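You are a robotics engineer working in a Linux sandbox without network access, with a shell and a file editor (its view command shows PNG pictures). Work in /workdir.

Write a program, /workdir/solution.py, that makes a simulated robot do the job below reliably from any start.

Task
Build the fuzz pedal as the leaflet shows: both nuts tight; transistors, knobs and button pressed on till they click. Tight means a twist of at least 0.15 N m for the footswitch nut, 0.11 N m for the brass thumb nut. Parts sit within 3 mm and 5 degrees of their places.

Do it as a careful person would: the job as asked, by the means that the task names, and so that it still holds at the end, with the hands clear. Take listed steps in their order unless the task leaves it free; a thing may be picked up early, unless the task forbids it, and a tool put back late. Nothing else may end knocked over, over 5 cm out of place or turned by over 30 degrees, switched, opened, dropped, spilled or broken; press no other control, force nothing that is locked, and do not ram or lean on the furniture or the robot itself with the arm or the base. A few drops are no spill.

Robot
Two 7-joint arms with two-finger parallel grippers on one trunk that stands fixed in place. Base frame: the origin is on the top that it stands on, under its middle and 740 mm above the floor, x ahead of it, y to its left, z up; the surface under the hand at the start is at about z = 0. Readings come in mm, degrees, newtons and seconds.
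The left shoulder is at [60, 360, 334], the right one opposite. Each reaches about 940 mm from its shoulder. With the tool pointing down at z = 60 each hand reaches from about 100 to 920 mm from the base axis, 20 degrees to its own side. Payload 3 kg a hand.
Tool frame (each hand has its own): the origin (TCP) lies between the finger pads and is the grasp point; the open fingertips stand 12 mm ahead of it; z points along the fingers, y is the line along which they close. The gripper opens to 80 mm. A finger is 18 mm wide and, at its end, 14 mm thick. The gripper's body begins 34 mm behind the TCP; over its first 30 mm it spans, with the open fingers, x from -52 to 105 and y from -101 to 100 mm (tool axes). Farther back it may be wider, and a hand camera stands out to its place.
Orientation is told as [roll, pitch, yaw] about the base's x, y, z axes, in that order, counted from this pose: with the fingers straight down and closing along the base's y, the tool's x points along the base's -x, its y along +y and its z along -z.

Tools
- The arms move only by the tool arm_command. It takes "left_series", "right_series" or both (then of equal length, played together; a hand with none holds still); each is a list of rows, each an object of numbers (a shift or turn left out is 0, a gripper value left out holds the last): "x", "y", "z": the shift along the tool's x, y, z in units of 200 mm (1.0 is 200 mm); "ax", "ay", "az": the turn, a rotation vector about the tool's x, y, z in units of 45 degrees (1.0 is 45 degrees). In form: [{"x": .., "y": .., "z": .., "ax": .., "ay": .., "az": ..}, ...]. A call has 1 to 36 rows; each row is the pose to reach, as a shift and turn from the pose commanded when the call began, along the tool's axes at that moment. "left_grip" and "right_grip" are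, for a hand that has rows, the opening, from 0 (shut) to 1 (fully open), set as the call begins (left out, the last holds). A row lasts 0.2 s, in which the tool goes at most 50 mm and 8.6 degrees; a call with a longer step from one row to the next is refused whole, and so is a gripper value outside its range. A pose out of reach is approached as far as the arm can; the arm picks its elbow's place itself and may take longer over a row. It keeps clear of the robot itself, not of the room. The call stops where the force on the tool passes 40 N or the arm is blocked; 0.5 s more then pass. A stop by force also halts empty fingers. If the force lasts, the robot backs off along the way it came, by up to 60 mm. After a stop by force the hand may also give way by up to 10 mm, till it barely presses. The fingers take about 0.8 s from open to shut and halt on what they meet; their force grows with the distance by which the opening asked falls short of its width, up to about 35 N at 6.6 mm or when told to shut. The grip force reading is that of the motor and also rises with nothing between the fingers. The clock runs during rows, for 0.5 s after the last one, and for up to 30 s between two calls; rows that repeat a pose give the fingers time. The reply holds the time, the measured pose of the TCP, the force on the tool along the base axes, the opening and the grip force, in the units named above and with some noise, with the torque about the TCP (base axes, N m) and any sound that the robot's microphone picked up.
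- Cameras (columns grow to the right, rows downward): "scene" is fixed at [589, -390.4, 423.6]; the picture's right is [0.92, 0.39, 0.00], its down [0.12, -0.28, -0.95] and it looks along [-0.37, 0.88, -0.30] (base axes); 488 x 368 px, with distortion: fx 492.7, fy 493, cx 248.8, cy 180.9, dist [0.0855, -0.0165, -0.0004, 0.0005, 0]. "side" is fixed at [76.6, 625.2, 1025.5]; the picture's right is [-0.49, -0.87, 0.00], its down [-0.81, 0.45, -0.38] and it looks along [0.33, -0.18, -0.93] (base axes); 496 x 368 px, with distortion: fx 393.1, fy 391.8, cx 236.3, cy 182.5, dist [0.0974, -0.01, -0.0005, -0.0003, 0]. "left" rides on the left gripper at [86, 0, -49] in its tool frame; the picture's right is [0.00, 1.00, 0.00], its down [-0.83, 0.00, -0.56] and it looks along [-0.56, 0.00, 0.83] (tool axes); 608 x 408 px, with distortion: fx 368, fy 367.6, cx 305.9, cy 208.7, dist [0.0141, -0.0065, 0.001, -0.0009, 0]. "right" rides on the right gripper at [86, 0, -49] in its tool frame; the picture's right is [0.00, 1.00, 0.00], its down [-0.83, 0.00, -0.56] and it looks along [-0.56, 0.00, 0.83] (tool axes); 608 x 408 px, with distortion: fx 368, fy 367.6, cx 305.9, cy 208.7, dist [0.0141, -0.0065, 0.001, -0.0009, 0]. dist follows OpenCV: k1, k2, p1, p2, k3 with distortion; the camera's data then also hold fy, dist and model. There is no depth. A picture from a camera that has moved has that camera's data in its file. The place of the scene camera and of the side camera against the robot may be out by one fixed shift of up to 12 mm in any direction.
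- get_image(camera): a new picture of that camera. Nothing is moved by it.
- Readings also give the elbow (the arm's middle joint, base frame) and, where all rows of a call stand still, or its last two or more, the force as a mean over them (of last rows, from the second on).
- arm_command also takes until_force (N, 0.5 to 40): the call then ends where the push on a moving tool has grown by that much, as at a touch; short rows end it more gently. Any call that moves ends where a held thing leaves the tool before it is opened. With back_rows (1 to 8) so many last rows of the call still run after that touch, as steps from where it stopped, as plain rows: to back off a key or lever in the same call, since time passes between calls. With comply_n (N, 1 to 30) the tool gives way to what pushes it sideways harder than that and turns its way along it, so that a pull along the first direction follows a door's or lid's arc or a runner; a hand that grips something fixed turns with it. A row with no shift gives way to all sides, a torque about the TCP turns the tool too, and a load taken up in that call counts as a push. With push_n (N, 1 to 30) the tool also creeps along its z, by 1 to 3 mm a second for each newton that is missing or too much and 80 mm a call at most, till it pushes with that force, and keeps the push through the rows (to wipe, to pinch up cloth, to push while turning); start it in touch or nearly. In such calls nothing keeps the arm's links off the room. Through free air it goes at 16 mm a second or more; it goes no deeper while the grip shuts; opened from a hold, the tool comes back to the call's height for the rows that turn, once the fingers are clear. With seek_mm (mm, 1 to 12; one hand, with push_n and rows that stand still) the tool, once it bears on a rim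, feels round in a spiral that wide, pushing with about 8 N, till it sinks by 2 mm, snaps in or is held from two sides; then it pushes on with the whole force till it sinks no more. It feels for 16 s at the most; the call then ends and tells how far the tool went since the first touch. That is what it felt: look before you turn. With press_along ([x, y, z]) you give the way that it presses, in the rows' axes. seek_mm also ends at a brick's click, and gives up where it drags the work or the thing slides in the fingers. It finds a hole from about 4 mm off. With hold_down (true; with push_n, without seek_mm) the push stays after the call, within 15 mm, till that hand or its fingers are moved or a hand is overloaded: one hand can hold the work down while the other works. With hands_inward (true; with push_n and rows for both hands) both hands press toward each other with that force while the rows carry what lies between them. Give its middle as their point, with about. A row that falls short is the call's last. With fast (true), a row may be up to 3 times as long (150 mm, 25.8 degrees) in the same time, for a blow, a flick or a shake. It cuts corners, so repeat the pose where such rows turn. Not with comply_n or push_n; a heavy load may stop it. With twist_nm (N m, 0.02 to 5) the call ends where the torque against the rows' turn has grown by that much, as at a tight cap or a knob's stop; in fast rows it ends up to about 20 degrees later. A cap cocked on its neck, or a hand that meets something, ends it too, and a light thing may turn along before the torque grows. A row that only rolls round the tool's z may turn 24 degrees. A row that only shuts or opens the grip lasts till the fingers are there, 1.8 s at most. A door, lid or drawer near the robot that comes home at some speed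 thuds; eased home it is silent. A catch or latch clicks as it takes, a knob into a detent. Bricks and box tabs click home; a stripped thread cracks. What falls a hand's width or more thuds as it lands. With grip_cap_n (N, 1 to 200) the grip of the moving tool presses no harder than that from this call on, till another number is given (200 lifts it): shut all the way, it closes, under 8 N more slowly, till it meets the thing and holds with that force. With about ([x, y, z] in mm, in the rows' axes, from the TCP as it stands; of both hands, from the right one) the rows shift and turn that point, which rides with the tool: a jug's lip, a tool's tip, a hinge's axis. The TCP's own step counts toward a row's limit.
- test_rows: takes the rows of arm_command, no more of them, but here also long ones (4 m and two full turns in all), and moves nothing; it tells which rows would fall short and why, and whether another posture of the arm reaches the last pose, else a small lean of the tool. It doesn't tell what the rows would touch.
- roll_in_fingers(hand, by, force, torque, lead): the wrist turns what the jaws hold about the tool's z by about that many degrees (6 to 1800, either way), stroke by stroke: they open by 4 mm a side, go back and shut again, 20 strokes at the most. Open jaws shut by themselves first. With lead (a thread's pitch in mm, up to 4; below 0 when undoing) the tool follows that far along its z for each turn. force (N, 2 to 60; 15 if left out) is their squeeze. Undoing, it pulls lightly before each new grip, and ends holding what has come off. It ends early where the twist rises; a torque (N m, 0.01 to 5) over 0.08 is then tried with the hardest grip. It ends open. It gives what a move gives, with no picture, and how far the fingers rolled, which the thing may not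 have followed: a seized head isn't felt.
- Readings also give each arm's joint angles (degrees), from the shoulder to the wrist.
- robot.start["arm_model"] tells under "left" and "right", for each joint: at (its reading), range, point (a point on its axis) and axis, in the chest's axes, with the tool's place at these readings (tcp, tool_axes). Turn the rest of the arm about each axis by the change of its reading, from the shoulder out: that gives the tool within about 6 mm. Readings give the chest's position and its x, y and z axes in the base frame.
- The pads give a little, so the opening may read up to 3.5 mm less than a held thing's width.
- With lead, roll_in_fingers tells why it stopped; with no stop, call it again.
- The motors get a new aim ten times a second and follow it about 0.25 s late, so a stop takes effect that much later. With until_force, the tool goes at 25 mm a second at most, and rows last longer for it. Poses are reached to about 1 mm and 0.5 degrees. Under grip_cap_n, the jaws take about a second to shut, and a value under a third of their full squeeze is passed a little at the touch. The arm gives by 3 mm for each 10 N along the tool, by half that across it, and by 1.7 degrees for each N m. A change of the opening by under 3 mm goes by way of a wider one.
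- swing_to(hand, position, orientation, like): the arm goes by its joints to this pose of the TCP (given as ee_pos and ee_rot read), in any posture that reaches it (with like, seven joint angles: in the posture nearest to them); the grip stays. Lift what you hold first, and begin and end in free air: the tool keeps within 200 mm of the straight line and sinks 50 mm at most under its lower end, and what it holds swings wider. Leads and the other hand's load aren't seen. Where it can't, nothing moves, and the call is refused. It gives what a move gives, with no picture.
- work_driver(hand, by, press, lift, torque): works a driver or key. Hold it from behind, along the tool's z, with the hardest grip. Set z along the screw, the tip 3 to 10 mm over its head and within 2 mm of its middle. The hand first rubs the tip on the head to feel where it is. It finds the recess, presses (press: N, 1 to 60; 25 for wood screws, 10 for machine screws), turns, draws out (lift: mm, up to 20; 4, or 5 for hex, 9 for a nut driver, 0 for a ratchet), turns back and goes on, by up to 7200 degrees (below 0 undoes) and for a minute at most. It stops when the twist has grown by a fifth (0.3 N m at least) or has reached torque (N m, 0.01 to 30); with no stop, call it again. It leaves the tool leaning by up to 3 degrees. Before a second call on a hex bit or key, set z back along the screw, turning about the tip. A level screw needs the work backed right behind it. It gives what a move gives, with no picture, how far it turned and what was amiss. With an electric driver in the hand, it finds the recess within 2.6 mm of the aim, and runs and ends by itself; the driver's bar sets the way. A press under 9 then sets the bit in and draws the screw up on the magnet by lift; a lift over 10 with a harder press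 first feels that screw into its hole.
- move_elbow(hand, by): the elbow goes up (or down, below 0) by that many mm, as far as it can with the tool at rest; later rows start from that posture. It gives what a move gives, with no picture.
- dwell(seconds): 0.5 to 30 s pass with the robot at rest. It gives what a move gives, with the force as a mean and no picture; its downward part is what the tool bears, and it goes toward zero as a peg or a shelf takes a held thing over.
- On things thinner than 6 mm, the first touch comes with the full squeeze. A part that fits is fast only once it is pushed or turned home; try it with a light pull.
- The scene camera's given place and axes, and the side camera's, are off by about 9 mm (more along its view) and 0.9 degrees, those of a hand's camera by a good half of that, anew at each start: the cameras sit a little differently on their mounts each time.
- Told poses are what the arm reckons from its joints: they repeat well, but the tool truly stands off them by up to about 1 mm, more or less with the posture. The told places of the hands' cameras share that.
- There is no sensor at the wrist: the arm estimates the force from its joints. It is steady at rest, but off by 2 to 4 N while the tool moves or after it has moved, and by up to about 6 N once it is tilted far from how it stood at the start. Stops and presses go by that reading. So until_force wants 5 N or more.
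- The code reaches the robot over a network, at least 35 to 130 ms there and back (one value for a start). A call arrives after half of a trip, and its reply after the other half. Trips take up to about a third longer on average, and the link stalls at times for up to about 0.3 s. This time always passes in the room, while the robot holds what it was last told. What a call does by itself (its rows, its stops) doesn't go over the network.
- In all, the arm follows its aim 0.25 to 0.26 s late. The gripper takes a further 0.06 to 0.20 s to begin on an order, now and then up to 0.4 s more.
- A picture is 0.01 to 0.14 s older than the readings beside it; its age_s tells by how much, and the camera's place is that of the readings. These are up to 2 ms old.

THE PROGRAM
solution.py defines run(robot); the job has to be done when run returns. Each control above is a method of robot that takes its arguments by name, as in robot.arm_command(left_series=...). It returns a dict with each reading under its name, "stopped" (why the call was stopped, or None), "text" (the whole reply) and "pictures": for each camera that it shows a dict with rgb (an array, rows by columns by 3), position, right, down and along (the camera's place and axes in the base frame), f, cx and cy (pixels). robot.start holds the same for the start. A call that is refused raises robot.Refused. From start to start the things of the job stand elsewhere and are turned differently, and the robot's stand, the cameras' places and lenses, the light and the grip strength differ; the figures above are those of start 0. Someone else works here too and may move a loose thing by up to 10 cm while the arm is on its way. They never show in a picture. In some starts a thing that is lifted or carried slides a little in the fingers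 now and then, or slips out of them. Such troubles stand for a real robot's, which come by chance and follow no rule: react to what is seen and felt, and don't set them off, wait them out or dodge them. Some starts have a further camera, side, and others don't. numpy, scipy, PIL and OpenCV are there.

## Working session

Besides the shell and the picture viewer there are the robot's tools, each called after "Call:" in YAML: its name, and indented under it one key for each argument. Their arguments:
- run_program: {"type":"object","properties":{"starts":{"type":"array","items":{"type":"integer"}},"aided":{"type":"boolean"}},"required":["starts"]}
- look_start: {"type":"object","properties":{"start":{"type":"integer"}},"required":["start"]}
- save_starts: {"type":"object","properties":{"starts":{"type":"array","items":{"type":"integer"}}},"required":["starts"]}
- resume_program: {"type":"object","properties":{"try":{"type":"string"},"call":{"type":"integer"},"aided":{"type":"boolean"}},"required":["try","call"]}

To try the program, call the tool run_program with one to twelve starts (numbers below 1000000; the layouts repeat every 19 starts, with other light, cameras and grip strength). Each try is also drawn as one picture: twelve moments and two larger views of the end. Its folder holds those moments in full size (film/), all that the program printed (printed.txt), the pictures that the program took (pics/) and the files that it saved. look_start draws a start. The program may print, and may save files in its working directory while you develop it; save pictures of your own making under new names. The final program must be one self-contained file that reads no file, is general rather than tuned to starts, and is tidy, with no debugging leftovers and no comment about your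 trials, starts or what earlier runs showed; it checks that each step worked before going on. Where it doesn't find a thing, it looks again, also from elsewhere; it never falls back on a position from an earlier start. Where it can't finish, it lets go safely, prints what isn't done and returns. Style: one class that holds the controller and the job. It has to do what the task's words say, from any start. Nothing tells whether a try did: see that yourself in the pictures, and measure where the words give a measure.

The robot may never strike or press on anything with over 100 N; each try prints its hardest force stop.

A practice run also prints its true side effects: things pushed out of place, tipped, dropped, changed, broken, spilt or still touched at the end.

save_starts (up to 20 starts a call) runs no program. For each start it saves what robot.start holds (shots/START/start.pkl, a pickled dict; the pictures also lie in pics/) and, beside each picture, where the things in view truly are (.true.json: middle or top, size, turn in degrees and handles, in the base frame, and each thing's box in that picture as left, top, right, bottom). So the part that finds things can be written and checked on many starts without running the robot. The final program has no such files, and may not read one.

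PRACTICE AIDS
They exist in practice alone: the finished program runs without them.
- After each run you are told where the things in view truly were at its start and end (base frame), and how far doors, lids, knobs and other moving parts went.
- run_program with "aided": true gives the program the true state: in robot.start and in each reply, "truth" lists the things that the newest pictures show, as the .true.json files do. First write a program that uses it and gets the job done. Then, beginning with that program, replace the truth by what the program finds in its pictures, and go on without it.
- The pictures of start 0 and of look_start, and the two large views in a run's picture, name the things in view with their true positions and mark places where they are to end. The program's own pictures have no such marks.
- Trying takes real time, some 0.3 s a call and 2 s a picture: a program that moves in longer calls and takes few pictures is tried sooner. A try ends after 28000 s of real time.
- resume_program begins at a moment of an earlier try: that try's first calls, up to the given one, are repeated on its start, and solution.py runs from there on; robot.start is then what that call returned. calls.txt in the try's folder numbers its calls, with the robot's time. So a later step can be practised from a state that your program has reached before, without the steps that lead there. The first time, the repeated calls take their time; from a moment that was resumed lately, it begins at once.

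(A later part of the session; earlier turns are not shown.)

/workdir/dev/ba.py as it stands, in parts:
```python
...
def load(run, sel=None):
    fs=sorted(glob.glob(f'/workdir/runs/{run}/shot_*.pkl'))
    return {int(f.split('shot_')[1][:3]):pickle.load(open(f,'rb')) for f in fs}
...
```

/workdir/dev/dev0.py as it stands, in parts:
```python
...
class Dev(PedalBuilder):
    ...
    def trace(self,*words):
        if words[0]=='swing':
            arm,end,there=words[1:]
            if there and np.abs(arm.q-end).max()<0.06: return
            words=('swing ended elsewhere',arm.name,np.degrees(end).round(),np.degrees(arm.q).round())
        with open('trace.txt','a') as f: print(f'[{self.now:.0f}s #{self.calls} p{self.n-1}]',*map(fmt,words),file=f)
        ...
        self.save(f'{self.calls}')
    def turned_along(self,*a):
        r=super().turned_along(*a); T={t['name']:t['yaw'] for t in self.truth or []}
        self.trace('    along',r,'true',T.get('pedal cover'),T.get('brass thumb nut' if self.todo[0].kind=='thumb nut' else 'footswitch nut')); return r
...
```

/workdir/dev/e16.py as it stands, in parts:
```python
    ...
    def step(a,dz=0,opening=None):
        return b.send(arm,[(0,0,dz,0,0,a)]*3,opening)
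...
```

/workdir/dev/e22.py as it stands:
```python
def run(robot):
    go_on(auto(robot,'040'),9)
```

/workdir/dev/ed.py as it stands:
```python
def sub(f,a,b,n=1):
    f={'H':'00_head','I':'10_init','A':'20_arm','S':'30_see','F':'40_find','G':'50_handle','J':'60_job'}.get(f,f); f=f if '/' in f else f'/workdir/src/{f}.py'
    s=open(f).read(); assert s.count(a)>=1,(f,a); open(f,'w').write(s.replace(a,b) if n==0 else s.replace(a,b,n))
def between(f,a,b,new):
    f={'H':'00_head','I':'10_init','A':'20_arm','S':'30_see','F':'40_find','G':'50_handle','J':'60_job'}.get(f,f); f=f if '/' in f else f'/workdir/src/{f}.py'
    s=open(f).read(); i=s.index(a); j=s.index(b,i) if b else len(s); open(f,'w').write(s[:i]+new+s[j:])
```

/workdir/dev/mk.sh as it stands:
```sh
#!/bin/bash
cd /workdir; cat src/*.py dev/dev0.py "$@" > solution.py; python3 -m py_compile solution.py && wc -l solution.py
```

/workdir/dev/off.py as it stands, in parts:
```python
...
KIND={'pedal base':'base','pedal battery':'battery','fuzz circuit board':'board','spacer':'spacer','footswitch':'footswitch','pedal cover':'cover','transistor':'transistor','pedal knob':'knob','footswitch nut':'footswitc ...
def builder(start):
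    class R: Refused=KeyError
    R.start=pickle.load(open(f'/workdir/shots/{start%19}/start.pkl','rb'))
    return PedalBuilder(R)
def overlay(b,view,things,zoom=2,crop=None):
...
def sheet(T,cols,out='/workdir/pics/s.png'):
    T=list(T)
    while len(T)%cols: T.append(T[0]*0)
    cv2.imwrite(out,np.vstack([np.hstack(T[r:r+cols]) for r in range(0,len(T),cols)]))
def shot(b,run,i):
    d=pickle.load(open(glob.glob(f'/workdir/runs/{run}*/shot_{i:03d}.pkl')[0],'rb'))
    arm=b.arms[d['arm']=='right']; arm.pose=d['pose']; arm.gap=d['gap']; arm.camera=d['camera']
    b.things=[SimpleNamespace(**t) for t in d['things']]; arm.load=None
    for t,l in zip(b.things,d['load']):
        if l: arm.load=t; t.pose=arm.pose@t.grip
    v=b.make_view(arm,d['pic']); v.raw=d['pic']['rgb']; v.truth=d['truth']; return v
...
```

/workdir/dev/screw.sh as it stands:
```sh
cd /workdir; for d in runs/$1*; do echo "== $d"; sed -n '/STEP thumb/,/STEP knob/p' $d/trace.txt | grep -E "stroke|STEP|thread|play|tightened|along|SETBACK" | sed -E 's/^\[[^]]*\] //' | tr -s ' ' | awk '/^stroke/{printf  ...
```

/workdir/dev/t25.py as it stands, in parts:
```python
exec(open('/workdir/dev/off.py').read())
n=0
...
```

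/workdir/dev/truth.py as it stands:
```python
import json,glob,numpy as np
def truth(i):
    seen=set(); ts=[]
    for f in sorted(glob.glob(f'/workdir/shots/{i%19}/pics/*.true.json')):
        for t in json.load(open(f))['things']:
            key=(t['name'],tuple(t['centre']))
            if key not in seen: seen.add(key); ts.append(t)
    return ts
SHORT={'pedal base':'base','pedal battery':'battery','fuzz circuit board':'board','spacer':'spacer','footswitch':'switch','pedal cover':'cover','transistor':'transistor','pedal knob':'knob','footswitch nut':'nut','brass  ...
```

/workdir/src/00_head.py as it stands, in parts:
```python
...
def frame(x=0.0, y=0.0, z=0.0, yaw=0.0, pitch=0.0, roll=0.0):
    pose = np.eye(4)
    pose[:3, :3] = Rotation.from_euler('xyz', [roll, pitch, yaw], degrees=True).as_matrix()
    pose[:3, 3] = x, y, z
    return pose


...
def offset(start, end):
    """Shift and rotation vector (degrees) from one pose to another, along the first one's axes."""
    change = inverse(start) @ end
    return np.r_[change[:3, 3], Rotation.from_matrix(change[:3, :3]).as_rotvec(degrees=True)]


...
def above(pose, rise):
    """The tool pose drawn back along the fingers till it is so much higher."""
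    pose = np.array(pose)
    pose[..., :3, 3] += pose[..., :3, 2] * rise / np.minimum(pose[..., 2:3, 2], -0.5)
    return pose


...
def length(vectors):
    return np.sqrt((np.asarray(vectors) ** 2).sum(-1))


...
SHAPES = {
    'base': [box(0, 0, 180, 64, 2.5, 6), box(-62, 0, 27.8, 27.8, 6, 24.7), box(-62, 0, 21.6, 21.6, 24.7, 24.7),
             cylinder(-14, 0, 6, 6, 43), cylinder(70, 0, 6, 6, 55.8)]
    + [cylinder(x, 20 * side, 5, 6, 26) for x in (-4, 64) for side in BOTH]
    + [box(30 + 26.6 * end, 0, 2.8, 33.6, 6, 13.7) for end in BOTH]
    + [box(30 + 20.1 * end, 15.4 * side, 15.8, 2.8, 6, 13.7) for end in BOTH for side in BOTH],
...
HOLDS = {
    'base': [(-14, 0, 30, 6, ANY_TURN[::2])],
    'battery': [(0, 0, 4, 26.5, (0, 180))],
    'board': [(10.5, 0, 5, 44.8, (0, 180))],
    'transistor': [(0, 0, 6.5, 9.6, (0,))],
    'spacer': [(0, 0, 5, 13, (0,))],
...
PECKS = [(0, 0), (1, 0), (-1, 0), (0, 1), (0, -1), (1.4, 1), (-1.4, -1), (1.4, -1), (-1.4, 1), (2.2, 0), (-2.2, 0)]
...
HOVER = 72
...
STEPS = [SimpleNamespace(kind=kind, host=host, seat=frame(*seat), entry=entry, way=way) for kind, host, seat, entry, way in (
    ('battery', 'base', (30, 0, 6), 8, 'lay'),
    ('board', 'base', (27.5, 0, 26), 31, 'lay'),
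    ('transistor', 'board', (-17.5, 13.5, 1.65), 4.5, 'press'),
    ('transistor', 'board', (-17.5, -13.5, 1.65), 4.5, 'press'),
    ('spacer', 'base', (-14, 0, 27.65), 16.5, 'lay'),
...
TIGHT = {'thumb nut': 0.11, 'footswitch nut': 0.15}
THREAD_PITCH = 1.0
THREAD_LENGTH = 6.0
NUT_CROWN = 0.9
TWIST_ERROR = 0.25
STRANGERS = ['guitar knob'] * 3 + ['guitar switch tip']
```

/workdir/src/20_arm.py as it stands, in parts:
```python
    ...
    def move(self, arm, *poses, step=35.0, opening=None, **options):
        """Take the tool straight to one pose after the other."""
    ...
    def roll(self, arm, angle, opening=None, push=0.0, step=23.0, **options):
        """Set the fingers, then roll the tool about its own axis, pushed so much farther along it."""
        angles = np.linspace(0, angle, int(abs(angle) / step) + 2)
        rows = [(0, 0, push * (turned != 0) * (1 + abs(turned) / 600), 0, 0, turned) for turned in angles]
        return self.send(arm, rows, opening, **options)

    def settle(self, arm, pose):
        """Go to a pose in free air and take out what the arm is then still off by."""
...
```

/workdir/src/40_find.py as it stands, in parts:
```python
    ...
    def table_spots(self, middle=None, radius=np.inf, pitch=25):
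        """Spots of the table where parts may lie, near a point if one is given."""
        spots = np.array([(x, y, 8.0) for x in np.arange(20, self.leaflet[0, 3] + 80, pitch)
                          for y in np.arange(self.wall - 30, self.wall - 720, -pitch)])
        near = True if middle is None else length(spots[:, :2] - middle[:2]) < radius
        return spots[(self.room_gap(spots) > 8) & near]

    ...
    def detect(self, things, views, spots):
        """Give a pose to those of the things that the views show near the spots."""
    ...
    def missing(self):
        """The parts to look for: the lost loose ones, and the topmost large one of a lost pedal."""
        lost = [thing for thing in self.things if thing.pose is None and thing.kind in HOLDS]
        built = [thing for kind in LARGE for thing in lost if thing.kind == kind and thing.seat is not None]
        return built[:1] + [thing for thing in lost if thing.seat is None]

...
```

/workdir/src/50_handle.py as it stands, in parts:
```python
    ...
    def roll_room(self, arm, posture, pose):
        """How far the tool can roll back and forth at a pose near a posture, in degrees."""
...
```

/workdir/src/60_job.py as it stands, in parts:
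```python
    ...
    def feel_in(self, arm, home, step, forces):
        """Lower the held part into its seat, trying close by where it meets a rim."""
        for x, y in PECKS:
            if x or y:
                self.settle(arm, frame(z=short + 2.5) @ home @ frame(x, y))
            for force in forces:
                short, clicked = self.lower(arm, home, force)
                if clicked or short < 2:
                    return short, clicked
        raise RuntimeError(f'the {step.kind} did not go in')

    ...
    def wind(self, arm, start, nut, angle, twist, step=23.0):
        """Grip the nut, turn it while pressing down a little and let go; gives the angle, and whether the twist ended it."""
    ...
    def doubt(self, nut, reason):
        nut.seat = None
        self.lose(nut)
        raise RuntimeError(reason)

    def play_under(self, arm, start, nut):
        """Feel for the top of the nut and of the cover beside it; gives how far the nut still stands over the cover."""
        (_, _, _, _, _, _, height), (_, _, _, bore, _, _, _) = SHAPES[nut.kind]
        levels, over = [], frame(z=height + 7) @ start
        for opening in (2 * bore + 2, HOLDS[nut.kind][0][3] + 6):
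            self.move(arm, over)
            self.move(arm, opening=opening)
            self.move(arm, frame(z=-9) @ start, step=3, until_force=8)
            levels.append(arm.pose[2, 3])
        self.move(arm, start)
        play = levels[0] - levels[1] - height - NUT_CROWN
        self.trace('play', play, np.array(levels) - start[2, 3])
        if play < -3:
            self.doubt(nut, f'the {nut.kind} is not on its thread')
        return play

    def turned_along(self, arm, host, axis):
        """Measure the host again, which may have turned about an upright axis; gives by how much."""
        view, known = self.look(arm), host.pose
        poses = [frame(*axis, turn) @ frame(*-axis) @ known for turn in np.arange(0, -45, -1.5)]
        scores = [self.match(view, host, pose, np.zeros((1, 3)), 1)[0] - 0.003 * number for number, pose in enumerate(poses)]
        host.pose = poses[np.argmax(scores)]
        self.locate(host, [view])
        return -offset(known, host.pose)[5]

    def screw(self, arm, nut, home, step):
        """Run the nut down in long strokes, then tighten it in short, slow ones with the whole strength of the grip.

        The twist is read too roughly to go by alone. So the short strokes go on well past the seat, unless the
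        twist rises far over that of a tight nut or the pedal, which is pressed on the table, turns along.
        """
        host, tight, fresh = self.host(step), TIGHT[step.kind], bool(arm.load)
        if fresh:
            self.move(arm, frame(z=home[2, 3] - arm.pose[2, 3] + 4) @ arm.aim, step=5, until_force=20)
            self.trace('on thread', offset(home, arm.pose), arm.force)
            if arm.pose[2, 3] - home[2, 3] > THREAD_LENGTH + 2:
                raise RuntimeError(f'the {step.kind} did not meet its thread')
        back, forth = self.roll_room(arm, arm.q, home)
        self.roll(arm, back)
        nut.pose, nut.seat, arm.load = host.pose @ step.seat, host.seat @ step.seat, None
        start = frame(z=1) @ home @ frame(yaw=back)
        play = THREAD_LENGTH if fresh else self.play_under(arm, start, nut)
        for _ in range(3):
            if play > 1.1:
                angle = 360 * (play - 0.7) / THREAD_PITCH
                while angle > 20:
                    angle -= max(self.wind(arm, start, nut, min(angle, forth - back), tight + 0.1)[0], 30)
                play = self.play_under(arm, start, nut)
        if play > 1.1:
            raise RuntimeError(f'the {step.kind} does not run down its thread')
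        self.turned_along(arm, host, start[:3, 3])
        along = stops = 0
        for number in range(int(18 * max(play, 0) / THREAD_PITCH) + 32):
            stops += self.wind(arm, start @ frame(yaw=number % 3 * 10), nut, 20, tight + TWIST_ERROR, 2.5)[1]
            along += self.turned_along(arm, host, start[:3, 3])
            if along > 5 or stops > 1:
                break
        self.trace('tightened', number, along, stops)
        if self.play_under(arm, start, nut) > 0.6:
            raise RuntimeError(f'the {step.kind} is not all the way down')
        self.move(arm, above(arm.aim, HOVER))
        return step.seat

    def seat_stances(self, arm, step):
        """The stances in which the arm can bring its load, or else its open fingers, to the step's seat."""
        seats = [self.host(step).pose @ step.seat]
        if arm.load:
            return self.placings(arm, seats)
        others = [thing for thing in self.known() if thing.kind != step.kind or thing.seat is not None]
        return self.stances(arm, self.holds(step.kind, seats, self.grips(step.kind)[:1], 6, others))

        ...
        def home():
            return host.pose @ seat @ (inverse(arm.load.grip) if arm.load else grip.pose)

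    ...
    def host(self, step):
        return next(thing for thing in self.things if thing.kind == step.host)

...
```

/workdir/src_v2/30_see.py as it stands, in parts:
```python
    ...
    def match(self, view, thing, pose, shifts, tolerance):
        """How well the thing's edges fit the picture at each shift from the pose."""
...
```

```bash
cd /workdir; cat > /tmp/p1.py <<'EOF'
import sys; sys.path.insert(0,'/workdir/dev')
from ed import *
between('J','    def play_under(self','    def turned_along','''    def play_under(self, arm, start, nut):
        """Feel for the top of the nut and of the cover beside it.

        Gives how far the nut still stands over the cover, and the pose, just clear of the cover, to turn it from.
        """
        bore, levels, over = SHAPES[nut.kind][1][3], [], frame(z=17) @ start
        for opening in (2 * bore + 2, HOLDS[nut.kind][0][3] + 6):
            self.move(arm, over)
            self.move(arm, opening=opening)
            self.move(arm, frame(z=-10) @ start, step=3, until_force=8)
            levels.append(arm.pose[2, 3])
        play, start = levels[0] - levels[1] - NUT_HEIGHT[nut.kind], frame(z=levels[1] + 3.5 - start[2, 3]) @ start
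        self.move(arm, start)
        self.trace('play', play, np.array(levels) - over[2, 3] + 17)
        if play < -3:
            self.doubt(nut, f'the {nut.kind} is not on its thread')
        return play, start

''')
between('J','        host, tight, fresh = self.host(step)','    def seat_stances','''        host, tight, fresh = self.host(step), TIGHT[step.kind], bool(arm.load)
        if fresh:
            self.move(arm, frame(z=home[2, 3] - arm.pose[2, 3] + 4) @ arm.aim, step=5, until_force=20)
            self.trace('on thread', offset(home, arm.pose), arm.force)
            if arm.pose[2, 3] - home[2, 3] > THREAD_LENGTH + 2:
                raise RuntimeError(f'the {step.kind} did not meet its thread')
        back, forth = self.roll_room(arm, arm.q, home)
        self.roll(arm, back)
        nut.pose, nut.seat, arm.load = host.pose @ step.seat, host.seat @ step.seat, None
        start, angle = frame(z=3) @ home @ frame(yaw=back), 250 * fresh
        for _ in range(5):
            while angle > 20:
                angle -= max(self.wind(arm, start, nut, min(angle, forth - back), tight + 0.1)[0], 30)
            play, start = self.play_under(arm, start, nut)
            angle = 360 * (play - 0.7) / THREAD_PITCH
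            if play < 1.1:
                break
        else:
            raise RuntimeError(f'the {step.kind} does not run down its thread')
        self.turned_along(arm, host, start[:3, 3])
        along = stops = 0
        for number in range(SHORT_STROKES):
            stops += self.wind(arm, start @ frame(yaw=number % 3 * 10), nut, 20, tight + TWIST_ERROR, 2.5)[1]
            along += self.turned_along(arm, host, start[:3, 3])
            if along > 5 or stops > 1:
                break
        self.trace('tightened', number, along, stops)
        if self.play_under(arm, start, nut)[0] > 0.7:
            raise RuntimeError(f'the {step.kind} is not all the way down')
        self.move(arm, above(arm.aim, HOVER))
        return step.seat

''')
sub('H',"NUT_CROWN = 0.9\n","SHORT_STROKES = 48\n")
sub('H',"THREAD_PITCH = 1.0\n","NUT_HEIGHT = {'thumb nut': 11.0, 'footswitch nut': 9.0}\nTHREAD_PITCH = 1.0\n")
EOF
python3 /tmp/p1.py; bash dev/mk.sh dev/e22.py
```

```text
1905 solution.py
```

Call:
resume_program:
  try: "040_start107"
  call: 219
  aided: true

```text
start 107: the program ran to its end; ended at 1101 s after 532 calls; force stops 0; side effects: none; picture: runs/047_start107/film.png
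truly, at the start (base frame, mm): pedal base middle [321.0, 201.0, 29.0], turned -84.0 degrees; pedal battery middle [326.0, 108.0, 9.0], turned 152.0 degrees; fuzz circuit board middle [179.0, -20.0, 18.0], turned -105.0 degrees; spacer middle [294.0, 14.0, 9.0], turned -12.0 degrees; spacer middle [401.0, 100.0, 9.0], turned -101.0 degrees; footswitch middle [138.0, 162.0, 25.0], turned -149.0 degrees; pedal cover middle [378.0, 338.0, 22.0], turned -101.0 degrees; transistor middle [454.0, 96.0, 8.0], turned 84.0 degrees; pedal knob middle [226.0, 61.0, 8.0], turned -114.0 degrees; transistor middle [303.0, -33.0, 8.0], turned -130.0 degrees; pedal knob middle [454.0, 151.0, 8.0], turned -112.0 degrees; footswitch nut middle [370.0, 487.0, 5.0], turned 170.0 degrees; brass thumb nut middle [300.0, 414.0, 6.0], turned -75.0 degrees; footswitch button middle [168.0, 347.0, 6.0], turned -76.0 degrees; pedal leaflet middle [608.0, 166.0, 133.0], turned -93.0 degrees; switch tip middle [436.0, -135.0, 9.0], turned -90.0 degrees
truly, at the end (base frame, mm): pedal base middle [321.0, 208.0, 29.0], turned -82.0 degrees; pedal battery middle [351.0, 213.0, 15.0], turned -81.0 degrees; fuzz circuit board middle [348.0, 212.0, 44.0], turned -81.0 degrees; spacer middle [308.0, 206.0, 37.0], turned 14.0 degrees; spacer middle [391.0, 219.0, 37.0], turned -56.0 degrees; footswitch middle [260.0, 199.0, 43.0], turned -174.0 degrees; pedal cover middle [322.0, 209.0, 28.0], turned -82.0 degrees; transistor middle [333.0, 197.0, 36.0], turned 109.0 degrees; pedal knob middle [226.0, 61.0, 8.0], turned -114.0 degrees; transistor middle [329.0, 223.0, 36.0], turned -17.0 degrees; pedal knob middle [454.0, 151.0, 8.0], turned -112.0 degrees; footswitch nut middle [260.0, 199.0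, 53.0], turned -142.0 degrees; brass thumb nut middle [391.0, 218.0, 54.0], turned -59.0 degrees; footswitch button middle [168.0, 347.0, 6.0], turned -76.0 degrees; pedal leaflet middle [608.0, 166.0, 133.0], turned -93.0 degrees; control knob middle [236.0, -135.0, 8.0], turned -90.0 degrees
040_start107 state_219.pkl 1.1
setbacks 3
```

```bash
cd /workdir; bash dev/screw.sh 047 2000; cat dev/t14.py dev/off.py
```

```text
== runs/047_start107

 STEP thumb nut | on thread [-0.05 -0.04 -6.6 -0.1 0.2 0.09] [-3.8 -2.4 7.1] 249 | play 5.00 [11.5 -4.5] 280 280 281 280 280 145 | play 1.00 [ 8.3 -3.7] (-84/-23) 19 (-84/-43) 20 (-84/-63) 20 (-84/-83) 20 (-84/-103) 20 (-84/-124) 20 (-84/-143) 20 (-84/-163) 20 (-84/176) 20 (-84/156) 20 (-84/136) 20 (-84/115) 20 (-84/95) 20 (-84/75) 20 (-84/55) 20 (-84/36) 19 (-84/16) 19 (-84/-6) 20 (-84/-25) 19 (-84/-41) 20 (-84/-46) 19 (-84/-47) 20 (-84/-51) 20 (-84/-52) 19 (-84/-52) 18! (-85/-53) 19 (-84/-53) 20 (-84/-54) 19 (-85/-55) 19 (-85/-55) 19 (-85/-56) 19 (-85/-56) 19 (-85/-57) 20 (-85/-57) 19 (-85/-58) 19 (-85/-58) 19 (-85/-59) 20 (-85/-59) 20 (-85/-59) 20 (-85/-60) 20 (-85/-60) 19 (-85/-60) 19 (-86/-61) 20 (-86/-61) 19 (-85/-61) 20 (-85/-62) 19 (-86/-62) 20 (-86/-63) 19 (-86/-63) | tightened 47 1.50 1 | play 0.10 [ 7.5 -3.6] 
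 STEP footswitch nut | on thread [-0.87 -0.58 -9.49 -0. -0.2 -0.08] [-1.4 -2. 10.3] | SETBACK the footswitch nut did not meet its thread | on thread [ -0.09 -0.67 -10.4 0.2 0. 0.03] [-2.8 -4. 15.7] | SETBACK the footswitch nut did not meet its thread | on thread [ 0.47 0.38 -6.25 -0. 0. -0.1 ] [-2.9 -0.1 5.2] 249 | play 4.90 [ 9.65 -4.25] 280 280 281 280 281 109 | play 0.60 [ 6.1 -3.5] | SETBACK the cover is not where it was | play 1.00 [ 4.89 -5.11] (-81/-54) 20 (-81/-74) 20 (-81/-93) 20 (-81/-113) 20 (-81/-132) 20 (-81/-152) 19 (-81/-171) 19 (-81/170) 20 (-81/152) 19 (-81/132) 20 (-81/112) 20 (-81/94) 20 (-81/74) 20 (-81/54) 20 (-81/35) 20 (-81/17) 20 (-81/-2) 20 (-81/-22) 20 (-81/-40) 20 (-81/-59) 20 (-81/-80) 20 (-81/-98) 20 (-81/-118) 19 (-81/-136) 19 (-81/-139) 4! (-82/-140) 19 (-82/-140) 19 (-82/-141) 19 (-82/-141) 19 (-82/-142) 14! (-82/-142) | tightened 29 1.48 2 | play -0.20 [ 5.6 -3.2] 

exec(open('/workdir/dev/off.py').read())
ALL=[k for k,*_ in SEATS]+['base']+['guitar knob']*3+['guitar switch tip']
for s in map(int,sys.argv[1:]):
    b,views=survey_data(s); views=views[2:]; spots=b.table_spots(); t0=time.time()
    b.things=[SimpleNamespace(kind=k,pose=None) for k in ALL]
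    b.detect(b.things,views,spots); out=[]; 
    for t in b.true:
        near=[k for k in b.things if k.pose is not None and length(k.pose[:2,3]-t.pose[:2,3])<10]
        riv=max([(k.score,k.kind) for k in b.candidates if k.kind!=t.kind and length(k.pose[:2,3]-t.pose[:2,3])<10],default=(0,''))
        if not near or near[0].kind!=t.kind: out.append(f'!!MISS {t.kind} {t.pose[:2,3]} {[(k.kind,k.score) for k in near]}'); continue
        k=near[0]; o=offset(t.pose,k.pose); m=360/len(SYMMETRY.get(k.kind,[0]*9999)); a=(o[5]+m/2)%m-m/2
        out.append(f"{t.kind[:2]+t.kind[-1]} {k.score*100:.0f}"+(f'!({riv[1]} {riv[0]*100:.0f})' if riv[0]>k.score-.15 else '')+(f'!{o[:2]} {a:.0f}' if length(o[:2])>3 or abs(a)>4 else ''))
    F=sorted([k for k in b.candidates if all(length(k.pose[:2,3]-t.pose[:2,3])>=10 for t in b.true) and not b.overlaps(k)],key=lambda k:-k.score)
    print('start',s,f'{time.time()-t0:.0f}s',*out,'\n    false',[(k.kind,k.pose[:2,3].round().tolist(),round(float(k.score),2)) for k in F[:2]],flush=True)
import pickle,glob,sys,time,json
exec(''.join(open(f).read() for f in sorted(glob.glob('/workdir/src/*.py'))))
exec(open('/workdir/dev/truth.py').read())
np.set_printoptions(suppress=True, precision=2, linewidth=200)
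KIND={'pedal base':'base','pedal battery':'battery','fuzz circuit board':'board','spacer':'spacer','footswitch':'footswitch','pedal cover':'cover','transistor':'transistor','pedal knob':'knob','footswitch nut':'footswitch nut','brass thumb nut':'thumb nut','footswitch button':'button'}
def builder(start):
    class R: Refused=KeyError
    R.start=pickle.load(open(f'/workdir/shots/{start%19}/start.pkl','rb'))
    return PedalBuilder(R)
def overlay(b,view,things,zoom=2,crop=None):
    im=cv2.resize(np.clip(view.raw if hasattr(view,'raw') else view.rgb,0,255).astype(np.uint8)[...,::-1].copy(),None,fx=zoom,fy=zoom,interpolation=cv2.INTER_CUBIC)
    allp=[]
    for t in things:
        P,uv,n=b.outline(view,t)
        if len(P)<2: continue
        d,w=b.nearest_edges(view,uv,n,1.5); allp.append(uv)
        for p,a,c in zip((uv+.5)*zoom-.5,d,w): cv2.circle(im,(int(round(p[0])),int(round(p[1]))),1 if zoom>1.5 else 0,(255,0,255) if c>.3 and abs(a)<.9 else (255,255,0),-1)
    if crop:
        c=(np.vstack(allp).min(0)+np.vstack(allp).max(0))/2*zoom if allp else (300*zoom,200*zoom)
        im=cv2.getRectSubPix(im,crop,(float(int(c[0]))+.5,float(int(c[1]))+.5))
    return im
def sheet(T,cols,out='/workdir/pics/s.png'):
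    T=list(T)
    while len(T)%cols: T.append(T[0]*0)
    cv2.imwrite(out,np.vstack([np.hstack(T[r:r+cols]) for r in range(0,len(T),cols)]))
def shot(b,run,i):
    d=pickle.load(open(glob.glob(f'/workdir/runs/{run}*/shot_{i:03d}.pkl')[0],'rb'))
    arm=b.arms[d['arm']=='right']; arm.pose=d['pose']; arm.gap=d['gap']; arm.camera=d['camera']
    b.things=[SimpleNamespace(**t) for t in d['things']]; arm.load=None
    for t,l in zip(b.things,d['load']):
        if l: arm.load=t; t.pose=arm.pose@t.grip
    v=b.make_view(arm,d['pic']); v.raw=d['pic']['rgb']; v.truth=d['truth']; return v
def world(start):
    b=builder(start); T=truth(start); s=start%19; b.things=[]
    for d in sorted(glob.glob('/workdir/runs/02[78]_start*/survey.pkl')):
        if int(d.split('start')[1].split('/')[0])%19==s:
            T=T+[t for t in pickle.load(open(d,'rb'))['truth'] if not any(u['name']==t['name'] and length(np.subtract(u['centre'],t['centre']))<8 for u in T)]
    b.wall={2:648,17:648,0:848,18:848}.get(s,548)
    for t in T:
        if t['name']=='pedal leaflet': b.leaflet=frame(*t['centre'][:2],0,t['yaw']+90)@frame(-96.5)
        if t['name'] in KIND: b.things.append(SimpleNamespace(kind=KIND[t['name']],pose=frame(t['centre'][0],t['centre'][1],0,t['yaw']+90),seat=None,near=None))
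    b.things.sort(key=lambda t:t.kind!='base'); b.things[0].seat=np.eye(4)
    b.things+=[SimpleNamespace(kind=k,pose=frame(x,b.wall-684),seat=None) for k,x in zip(STRANGERS,(235,300,365,436))]
    if s==0: b.leaflet=frame(513,568,0,1)
    if s==2: b.leaflet=frame(525,270.5,0,0)
    for a in b.arms: a.calibrated=True
    return b
SEATS=[('battery',30,0,6),('board',27.5,0,26),('transistor',10,13.5,27.65),('transistor',10,-13.5,27.65),('spacer',-14,0,27.65),('spacer',70,0,27.65),('footswitch',-62,0,18),('cover',0,0,6),('thumb nut',70,0,49),('footswitch nut',-62,0,49),('knob',38,14.5,50),('knob',38,-14.5,50),('button',-62,0,60)]
def survey_data(start):
    d=glob.glob(f'/workdir/runs/*_start{start}/survey.pkl')[-1][:-11]; S=pickle.load(open(d+'/survey.pkl','rb'))
    class R: Refused=KeyError
    R.start=pickle.load(open(d+'/start.pkl','rb')); b=PedalBuilder(R); b.wall,b.leaflet=S['wall'],S['leaflet']; views=[]
    b.cams0=[a.camera for a in b.arms]
    for f in sorted(glob.glob(d+'/shot_*.pkl'))[:S['n']]:
        s=pickle.load(open(f,'rb')); arm=b.arms[s['arm']=='right']; arm.pose=s['pose']; arm.gap=s['gap']
        v=b.make_view(arm,s['pic']); v.raw=s['pic']['rgb']; views.append(v)
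    for a,c,k in zip(b.arms,S['cams'],S['cal']): a.camera,a.calibrated=c,k
    K={**KIND,'control knob':'guitar knob','switch tip':'guitar switch tip'}
    b.true=[SimpleNamespace(kind=K[t['name']],pose=frame(*t['centre'][:2],0,t['yaw']+90)) for t in S['truth'] if t['name'] in K]
    b.all_true=S['truth']
    return b,views
```

```bash
cd /workdir; sed -n '/STEP footswitch nut/,$p' runs/047_start107/trace.txt | cut -c1-200 | sed -n 1,75p
```

```text
[718s #265 p56] ==== STEP footswitch nut
[718s #265 p56] pick footswitch nut left 7.66 [  0.     0.    16.69   0.   162.     0.  ]
[727s #268 p56] swing ended elsewhere left [ -48.    4.   44. -135.  -23.  120.  -79.] [ -40.    3.   37. -135.  -22.  121.  -79.]
[731s #272 p57] locate footswitch nut 0.83 137 [-0.04  0.09  0.02 -0.   -0.    0.  ]
[733s #274 p58] locate footswitch nut 0.74 274 [-0.08  0.03  0.06 -0.   -0.    0.  ]
[735s #276 p58] gripped [-0.34 -0.28  0.29 -0.17 -0.    0.1 ] 22.60 [-0.6 -0.5  0.6]
[735s #277 p58]     true in hand [-0.6 -0.4 -0.6] tilt 0 yaw 155
[735s #277 p59] in hand 0.59 97 [-0.   -0.17  0.06 -0.   -0.   -0.  ]
[742s #280 p59] swing ended elsewhere left [ -87.   11.   36. -143.  -15.  131.   56.] [ -83.   11.   32. -143.  -14.  131.   55.]
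[745s #281 p59] swing ended elsewhere left [ -42.   -4.  -11. -152.    6.  131.  148.] [ -49.   -4.   -4. -152.    7.  130.  147.]
[751s #286 p59] pick footswitch nut right 4.01 [  0.    0.   14.5   0.  180.    0. ]
[761s #291 p60] locate footswitch nut 0.77 135 [ 0.54  0.09  0.07  0.   -0.    0.  ]
[762s #293 p61] locate footswitch nut 0.73 271 [-0.07  0.12  0.43 -0.   -0.    0.  ]
[765s #295 p61] gripped [-0.11 -0.46  0.5  -0.1  -0.    0.04] 22.60 [-1.   0.   0.3]
[765s #296 p61]     true in hand [-0.  -0.2 -0.3] tilt 0 yaw 170
[765s #296 p62] in hand 0.66 98 [ 0.   -0.3   0.11 -0.   -0.    0.  ]
[768s #299 p62]     true in hand [ 0.3  0.7 -0.1] tilt 0 yaw 170
[768s #299 p63] locate cover 0.95 198 [ 0.65  0.78 -0.34 -0.    0.    0.05]
[768s #299 p63] grip footswitch nut 0.69 0.75 0.13 [ 0.08 -0.01 -0.06 -0.   -0.25 -0.  ]
[770s #301 p63]     true in hand [-0.   0.1  0.9] tilt 0 yaw 170
[770s #301 p64] locate cover 0.85 361 [-0.3   0.03 -0.08  0.   -0.   -0.13]
[770s #301 p64] grip footswitch nut 0.70 0.73 0.13 [ 0.06 -0.02 -0.05  0.   -0.28 -0.  ]
[770s #302 p64] over [  0.11  -0.18 -22.89   0.    -0.     0.02]
[772s #303 p64] on thread [-0.87 -0.58 -9.49 -0.   -0.2  -0.08] [-1.4 -2.  10.3]
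[772s #303 p64] SETBACK the footswitch nut did not meet its thread
[779s #309 p64] pick footswitch nut right 2.57 [  0.    0.   14.5   0.  180.    0. ]
[781s #311 p65] locate footswitch nut 0.59 135 [ 0.89 -0.59 -0.06 -0.    0.   -0.  ]
[782s #313 p66] locate footswitch nut 0.74 271 [-0.79  0.33  0.29 -0.   -0.    0.  ]
[785s #315 p66] gripped [ 0.58 -0.18 -0.07  0.2  -0.   -0.06] 22.60 [1.3 0.6 2.3]
[785s #316 p66]     true in hand [ 0.   0.  -0.1] tilt 0 yaw -177
[785s #316 p67] in hand 0.65 98 [ 0.   -0.08  0.27 -0.   -0.   -0.  ]
[788s #319 p67]     true in hand [-0.9  0.3  1.4] tilt 0 yaw -160
[788s #319 p68] locate cover 0.97 218 [ 0.35 -0.17 -0.35  0.   -0.    0.12]
[788s #319 p68] grip footswitch nut 0.52 0.56 0.37 [-0.09  0.01 -0.26  0.    0.47  0.  ]
[790s #321 p68]     true in hand [-0.5  0.4  0.9] tilt 0 yaw -161
[790s #321 p69] locate cover 0.81 438 [-0.17 -0.03 -0.01  0.    0.   -0.21]
[790s #321 p69] grip footswitch nut 0.55 0.71 0.60 [ 0.09  0.   -0.5  -0.   -0.5  -0.  ]
[791s #322 p69] over [  0.29  -0.21 -23.11   0.1    0.1   -0.27]
[792s #323 p69] on thread [ -0.09  -0.67 -10.4    0.2    0.     0.03] [-2.8 -4.  15.7]
[792s #323 p69] SETBACK the footswitch nut did not meet its thread
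[800s #329 p69] pick footswitch nut right 3.44 [  0.    0.   14.5   0.  180.    0. ]
[801s #331 p70] locate footswitch nut 0.77 135 [ 0.46 -0.39  0.04  0.   -0.   -0.  ]
[803s #333 p71] locate footswitch nut 0.74 271 [ 0.01 -0.02 -0.25  0.   -0.   -0.  ]
[805s #335 p71] gripped [ 0.09 -0.01  0.62 -0.    0.    0.13] 22.60 [0.6 1.3 1.1]
[805s #336 p71]     true in hand [-0.5  0.1 -0.3] tilt 0 yaw -162
[805s #336 p72] in hand 0.65 97 [ 0.    0.02 -0.09  0.   -0.    0.  ]
[809s #339 p72]     true in hand [-0.7 -0.2 -0.1] tilt 0 yaw -162
[809s #339 p73] locate cover 0.93 226 [-0.09 -0.04 -0.25  0.   -0.    0.13]
[809s #339 p73] grip footswitch nut 0.45 0.53 0.27 [-0.01 -0.   -0.08  0.   -0.77 -0.  ]
[811s #341 p73]     true in hand [-0.2  0.   0.7] tilt 0 yaw -162
[811s #341 p74] locate cover 0.90 357 [-0.04 -0.03 -0.12  0.   -0.   -0.06]
[811s #341 p74] grip footswitch nut 0.52 0.59 0.27 [-0.09 -0.01 -0.2  -0.   -0.2   0.  ]
[812s #342 p74] over [  0.18  -0.42 -23.25   0.1   -0.    -0.1 ]
[813s #343 p74] on thread [ 0.47  0.38 -6.25 -0.    0.   -0.1 ] [-2.9 -0.1  5.2]
[818s #345 p74] stroke 250 249.90 False 0.25 22.60
[831s #354 p74] play 4.90 [ 9.65 -4.25]
[835s #355 p74] stroke 280 280.10 False -0.30 22.90
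[844s #358 p74] stroke 280 280.50 False -0.80 22.90
[852s #361 p74] stroke 280 281.10 False -1.20 22.60
[861s #364 p74] stroke 280 280.60 False -0.60 22.90
[869s #367 p74] stroke 280 281.00 False -0.60 22.90
[875s #370 p74] stroke 109 109.30 False -0.40 22.60
[886s #379 p74] play 0.60 [ 6.1 -3.5]
[886s #380 p75] locate cover 0.42 81 [-1.12  0.23  0.   -0.   -0.    0.23]
[886s #380 p75] SETBACK the cover is not where it was
[893s #385 p76] swing ended elsewhere right [  -1.   17.   69. -138.  -22.  167. -141.] [  -2.   18.   70. -138.  -26.  167. -138.]
[896s #390 p79] survey 4 ['r', 'r', 'r', 'r'] [ 0  0 41  2 49]
[896s #390 p79] found cover 0.62 [321.64 210.83   6.  ] 9.38 True
[902s #392 p80] locate cover 0.96 221 [-0.03 -0.19 -0.14 -0.   -0.    0.04]
[904s #394 p81] locate cover 0.92 342 [ 0.    0.03 -0.09  0.    0.   -0.01]
[905s #395 p81] over [ -0.02  -0.14 -22.39   0.     0.    -0.19]
[916s #403 p81] play 1.00 [ 4.89 -5.11]
[916s #404 p82] locate cover 0.76 79 [ 0.19 -0.1  -0.19  0.    0.    0.22]
[916s #404 p82]     along -0.22 true -81.00 -54.00
[920s #405 p82] stroke 20 20.01 False -0.10 22.60
```

```bash
cd /workdir; cat > /tmp/p1.py <<'EOF'
import sys; sys.path.insert(0,'/workdir/dev')
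from ed import *
between('J',"            self.move(arm, frame(z=home[2, 3] - arm.pose[2, 3] + 4)","        back, forth = self.roll_room(arm, arm.q, home)\n        self.roll(","""            self.feel_in(arm, frame(z=THREAD_LENGTH) @ home, step, (9,))
""")
sub('J',"""        poses = [frame(*axis, turn) @ frame(*-axis) @ known for turn in np.arange(0, -45, -1.5)]
        scores = [self.match(view, host, pose, np.zeros((1, 3)), 1)[0] - 0.003 * number for number, pose in enumerate(poses)]
        host.pose = poses[np.argmax(scores)]
""","""        poses = {turn: frame(*axis, turn) @ frame(*-axis) @ known for turn in np.arange(-45, 16, 1.5)}
        host.pose = poses[max(poses, key=lambda turn: self.match(view, host, poses[turn], np.zeros((1, 3)), 1)[0] - abs(turn) / 500)]
""")
sub('J',"""            if x or y:
                self.settle(arm, frame(z=short + 2.5) @ home @ frame(x, y))
""","""            if x or y:
                self.settle(arm, frame(z=short + 2.5) @ home @ frame(x, y))
""")
sub('J',"""        for x, y in PECKS:
""","""        short = 0.0
        for x, y in PECKS:
""")
EOF
python3 /tmp/p1.py
sed -i 's/b.things=\[SimpleNamespace(kind=k,pose=None) for k in ALL\]/b.things=[SimpleNamespace(kind=k,pose=None,seat=None,near=None) for k in ALL]/' dev/t14.py
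ls runs/*/survey.pkl | wc -l; ls -d runs/*/survey.pkl | sed 's/.*start//; s/\/.*//' | tr '\n' ' '
```

```text
16
19 20 21 37 38 41 42 43 44 45 46 47 48 49 50 56 
```

```bash
cd /workdir; (OMP_NUM_THREADS=1 python3 dev/t14.py 19 20 21 37 38 41 42 43 > /tmp/a.txt 2>&1 &  OMP_NUM_THREADS=1 python3 dev/t14.py 44 45 46 47 48 49 50 56 > /tmp/b.txt 2>&1; wait); cat /tmp/a.txt /tmp/b.txt | cut -c1-330
```

```text
Traceback (most recent call last):
  File "/workdir/dev/t14.py", line 12, in <module>
    out.append(f"{t.kind[:2]+t.kind[-1]} {k.score*100:.0f}"+(f'!({riv[1]} {riv[0]*100:.0f})' if riv[0]>k.score-.15 else '')+(f'!{o[:2]} {a:.0f}' if length(o[:2])>3 or abs(a)>4 else ''))
                                          ^^^^^^^
AttributeError: 'types.SimpleNamespace' object has no attribute 'score'
Traceback (most recent call last):
  File "/workdir/dev/t14.py", line 12, in <module>
    out.append(f"{t.kind[:2]+t.kind[-1]} {k.score*100:.0f}"+(f'!({riv[1]} {riv[0]*100:.0f})' if riv[0]>k.score-.15 else '')+(f'!{o[:2]} {a:.0f}' if length(o[:2])>3 or abs(a)>4 else ''))
                                          ^^^^^^^
AttributeError: 'types.SimpleNamespace' object has no attribute 'score'
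```

```bash
cd /workdir; python3 - <<'EOF'
s=open('dev/t14.py').read()
s=s.replace("b.detect(b.things,views,spots); out=[]; ","b.detect(b.things,views,spots); out=[]\n    for k in b.things:\n        if k.pose is not None: k.score=max(c.score for c in b.candidates if c.kind==k.kind and length(c.pose[:3,3]-k.pose[:3,3])<.01)")
open('dev/t14.py','w').write(s)
EOF
(OMP_NUM_THREADS=1 python3 dev/t14.py 19 20 21 37 38 41 42 43 > /tmp/a.txt 2>&1 &  OMP_NUM_THREADS=1 python3 dev/t14.py 44 45 46 47 48 49 50 56 > /tmp/b.txt 2>&1; wait); cat /tmp/a.txt /tmp/b.txt | cut -c1-330
```

```text
start 19 11s !!MISS base [224. 680.] [] bay 87![3.16 3.45] 0 bod 71![6.27 0.9 ] 1 !!MISS spacer [439. 616.] [] !!MISS spacer [382. 512.] [] foh 62 !!MISS cover [398. 704.] [] trr 87![0.78 3.31] -0 !!MISS knob [211. 530.] [] trr 83![4.17 2.66] 0 !!MISS knob [261. 510.] [] !!MISS footswitch nut [408. 572.] [] !!MISS thumb nut [358
    false [('guitar switch tip', [263.0, -207.0], 0.43), ('transistor', [429.0, 21.0], 0.3)]
start 20 8s bae 66 bay 62 bod 52 spr 68 spr 80 foh 44 cor 81 trr 85 knb 77 trr 87 knb 72 fot 61 tht 86 bun 72 gub 53 gub 52 gub 53 gup 64 
    false [('button', [583.0, 443.0], 0.39), ('footswitch nut', [254.0, 2.0], 0.26)]
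start 21 11s bae 45 bay 75 bod 60 spr 83 spr 83 foh 48 cor 78 trr 74 knb 64 trr 88 knb 65 fot 70 tht 86 bun 76 gub 55 gub 62 gub 53 gup 52 
    false [('guitar switch tip', [61.0, -12.0], 0.25), ('footswitch nut', [193.0, 58.0], 0.24)]
start 37 6s !!MISS base [461. 733.] [] bay 72![ 6.3  -1.45] -0 bod 49![ 7.26 -2.76] 1 spr 83![-5.63 -5.95] 0 spr 79![-0.05  7.08] 0 foh 50![-8.32 -4.71] 1 cor 74![-5.54  4.76] 0 knb 76![-6.6  -5.52] 0 trr 87![2.02 5.41] 0 knb 69![-7.59  4.53] 0 fot 78![6.51 4.32] 0 tht 80![-1.48  5.56] -0 bun 76![-2.13  6.62] -0 !!MISS guitar kn
    false [('transistor', [188.0, 277.0], 0.72), ('thumb nut', [358.0, 431.0], 0.51)]
start 38 10s bae 75 bay 77 bod 60 spr 83 spr 85 foh 51 cor 84 trr 87 knb 79 trr 79 knb 84 fot 79 tht 67 bun 64 gup 62 gub 65 gub 56 gub 58 
    false [('button', [479.0, 368.0], 0.4), ('footswitch nut', [480.0, 368.0], 0.27)]
start 41 10s bae 64 bay 69 bod 65 spr 80 spr 79 foh 61 cor 77 trr 87 knb 78 trr 88 knb 81 fot 72 tht 80 bun 73 gub 73 gub 72 gup 63 gub 68 
    false [('thumb nut', [409.0, 423.0], 0.31), ('button', [446.0, 364.0], 0.25)]
start 42 12s bae 71 bay 83 bod 68 spr 80 spr 83 foh 58 cor 79 trr 89 knb 73 trr 92 knb 81 fot 74 tht 75 bun 71 gub 67 gub 70 gub 67 gup 64 
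    false [('button', [486.0, 460.0], 0.3), ('button', [561.0, 456.0], 0.24)]
start 43 22s bae 65 bay 89 bod 62 spr 82 spr 85 foh 59 cor 71 trr 92 knb 66 trr 87 knb 74 fot 72 tht 88 bun 71 gub 65 gub 66 gub 69 gup 62 
    false [('button', [136.0, -6.0], 0.24), ('transistor', [247.0, 177.0], 0.23)]
start 44 11s bae 67 bay 80 bod 59 spr 76 spr 75 foh 57 cor 75 trr 83 knb 76 trr 78 knb 63 fot 65 tht 82 bun 66 gub 72 gub 69 gub 60 gup 51 
    false [('button', [412.0, 321.0], 0.37), ('button', [583.0, 441.0], 0.31)]
start 45 11s bae 71 bay 85 bod 63 spr 79 spr 87 foh 61 cor 80 trr 79 knb 69 trr 90 knb 78 fot 72 tht 84 bun 76 gub 71 gub 71 gub 66 gup 50 
    false [('button', [442.0, 315.0], 0.33), ('button', [284.0, 326.0], 0.27)]
start 46 14s bae 69 bay 86 bod 65 spr 86 spr 88 foh 59 cor 75 trr 87 knb 70 trr 90 knb 85 fot 73 tht 68 bun 75 gub 70 gub 73 gub 68 
    false [('button', [256.0, 326.0], 0.27), ('button', [414.0, 314.0], 0.21)]
start 47 11s bae 64 bay 86 bod 67 spr 82 spr 77 foh 54 cor 66 trr 85 knb 69 trr 88 knb 73 fot 69 tht 75 bun 81 gub 61 gub 65 gub 67 
    false [('button', [306.0, 344.0], 0.25), ('button', [542.0, 482.0], 0.18)]
start 48 12s bae 59 bay 83 bod 55 spr 73 spr 77 foh 51 cor 80 trr 88 knb 60 trr 69 knb 64 fot 70 tht 79 bun 71 gub 58 gub 65 gup 57 
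    false [('transistor', [421.0, 151.0], 0.19), ('footswitch nut', [65.0, 11.0], 0.18)]
start 49 19s bae 66 bay 85 bod 62 spr 81 spr 82 foh 59 cor 78 trr 77 knb 72 trr 78 knb 73 fot 72 tht 81 bun 72 gub 68 gub 67 gub 66 
    false [('button', [67.0, 2.0], 0.19), ('knob', [55.0, 60.0], 0.15)]
start 50 15s bae 51 bay 78 bod 54 spr 84 spr 81 foh 59 cor 85 trr 85 knb 75 trr 90 knb 84 fot 71 tht 86 bun 69 gub 70 gub 72 gup 61 
    false [('button', [583.0, 441.0], 0.37), ('guitar switch tip', [532.0, 378.0], 0.28)]
start 56 12s bae 67 bay 76 bod 52![ 3.68 -3.73] 1 spr 81 spr 49![-9.08  0.37] 0 foh 54 cor 82 !!MISS knob [410. 367.] [] knb 72 fot 64 !!MISS thumb nut [360. 420.] [] bun 71 trr 86 gup 50 gub 59 trr 60![-6.5   1.93] 0 gub 49 gub 41 
    false [('transistor', [267.0, 473.0], 0.26), ('button', [224.0, 677.0], 0.21)]
```

```bash
cd /workdir; cat > dev/t26.py <<'EOF'
exec(open('/workdir/dev/off.py').read())
run=sys.argv[1]; ids=list(map(int,sys.argv[2:]))
b=builder(int(run.split('start')[1])); st=sorted(glob.glob(f'/workdir/runs/{run}/state_*.pkl'))
S=pickle.load(open(st[-1],'rb')); b.wall,b.leaflet=S['wall'],S['leaflet']
for a in b.arms: a.calibrated=True
views=[shot(b,run,i) for i in ids]
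for t in b.things:
    if not hasattr(t,'near'): t.near=None
b.todo=STEPS[sum(t.seat is not None for t in b.things)-1:]
b.trace=lambda *w: print(*w)
miss=b.missing(); print([(t.kind,t.near) for t in miss])
spots=np.unique(np.vstack([b.table_spots(t.near,135) for t in miss]),axis=0); t0=time.time()
b.detect(miss,views,spots); print(time.time()-t0)
for c in sorted(b.candidates,key=lambda c:-c.score)[:6]: print(c.kind,round(c.score,2),c.pose[:3,3],c.pose[:3,2])
for t in views[-1].truth or []:
    if KIND.get(t['name']) in [m.kind for m in miss]: print(t['name'],t['centre'],t['yaw'],t['tilt'])
sheet([overlay(b,v,[m for m in miss if m.pose is not None],3,(300,300)) for v in views],4)
EOF
python3 dev/t26.py 040_start100 83 84 85 86; cp pics/s.png pics/s1.png; grep -nE "SETBACK|survey|found" runs/040_start107/trace.txt | tail -22 | head -8 | cut -c1-150
```

```text
[('footswitch', array([392. ,  44.3, 111.9]))]
found footswitch 0.5886187217131219 [394.96  -6.79   9.8 ] -104.19452310286272 False
3.487835168838501
footswitch 0.59 [394.96  -6.79   9.8 ] [-0.92 -0.39  0.  ]
footswitch 0.56 [370.09 -17.4    9.8 ] [0.92 0.4  0.  ]
footswitch 0.23 [382.59  -0.05   9.8 ] [ 0.08 -1.   -0.  ]
footswitch 0.21 [378.74 -12.59   0.  ] [-0.  0.  1.]
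footswitch 0.21 [397.4  -15.24   9.8 ] [-1.    0.01 -0.  ]
footswitch 0.2 [379.68 -11.75   0.  ] [0. 0. 1.]
footswitch [371.0, -16.0, 10.0] -67.0 90
18:[78s #46 p20] found knob 0.77 [226.04  60.62   0.  ] -0.05
19:[78s #46 p20] found footswitch nut 0.77 [370.82 486.67   0.  ] -0.00
20:[78s #46 p20] found thumb nut 0.77 [299.98 413.95   0.  ] 0.00
21:[78s #46 p20] found guitar knob 0.73 [ 236.04 -135.45    0.  ] 0.21
22:[78s #46 p20] found guitar knob 0.72 [ 300.93 -135.43    0.  ] 0.11
23:[78s #46 p20] found guitar knob 0.68 [ 365.92 -135.46    0.  ] 0.06
24:[78s #46 p20] found button 0.67 [167.74 346.81   0.  ] 0.00
25:[78s #46 p20] found guitar switch tip 0.56 [ 436.71 -135.71    0.  ] -0.00
```

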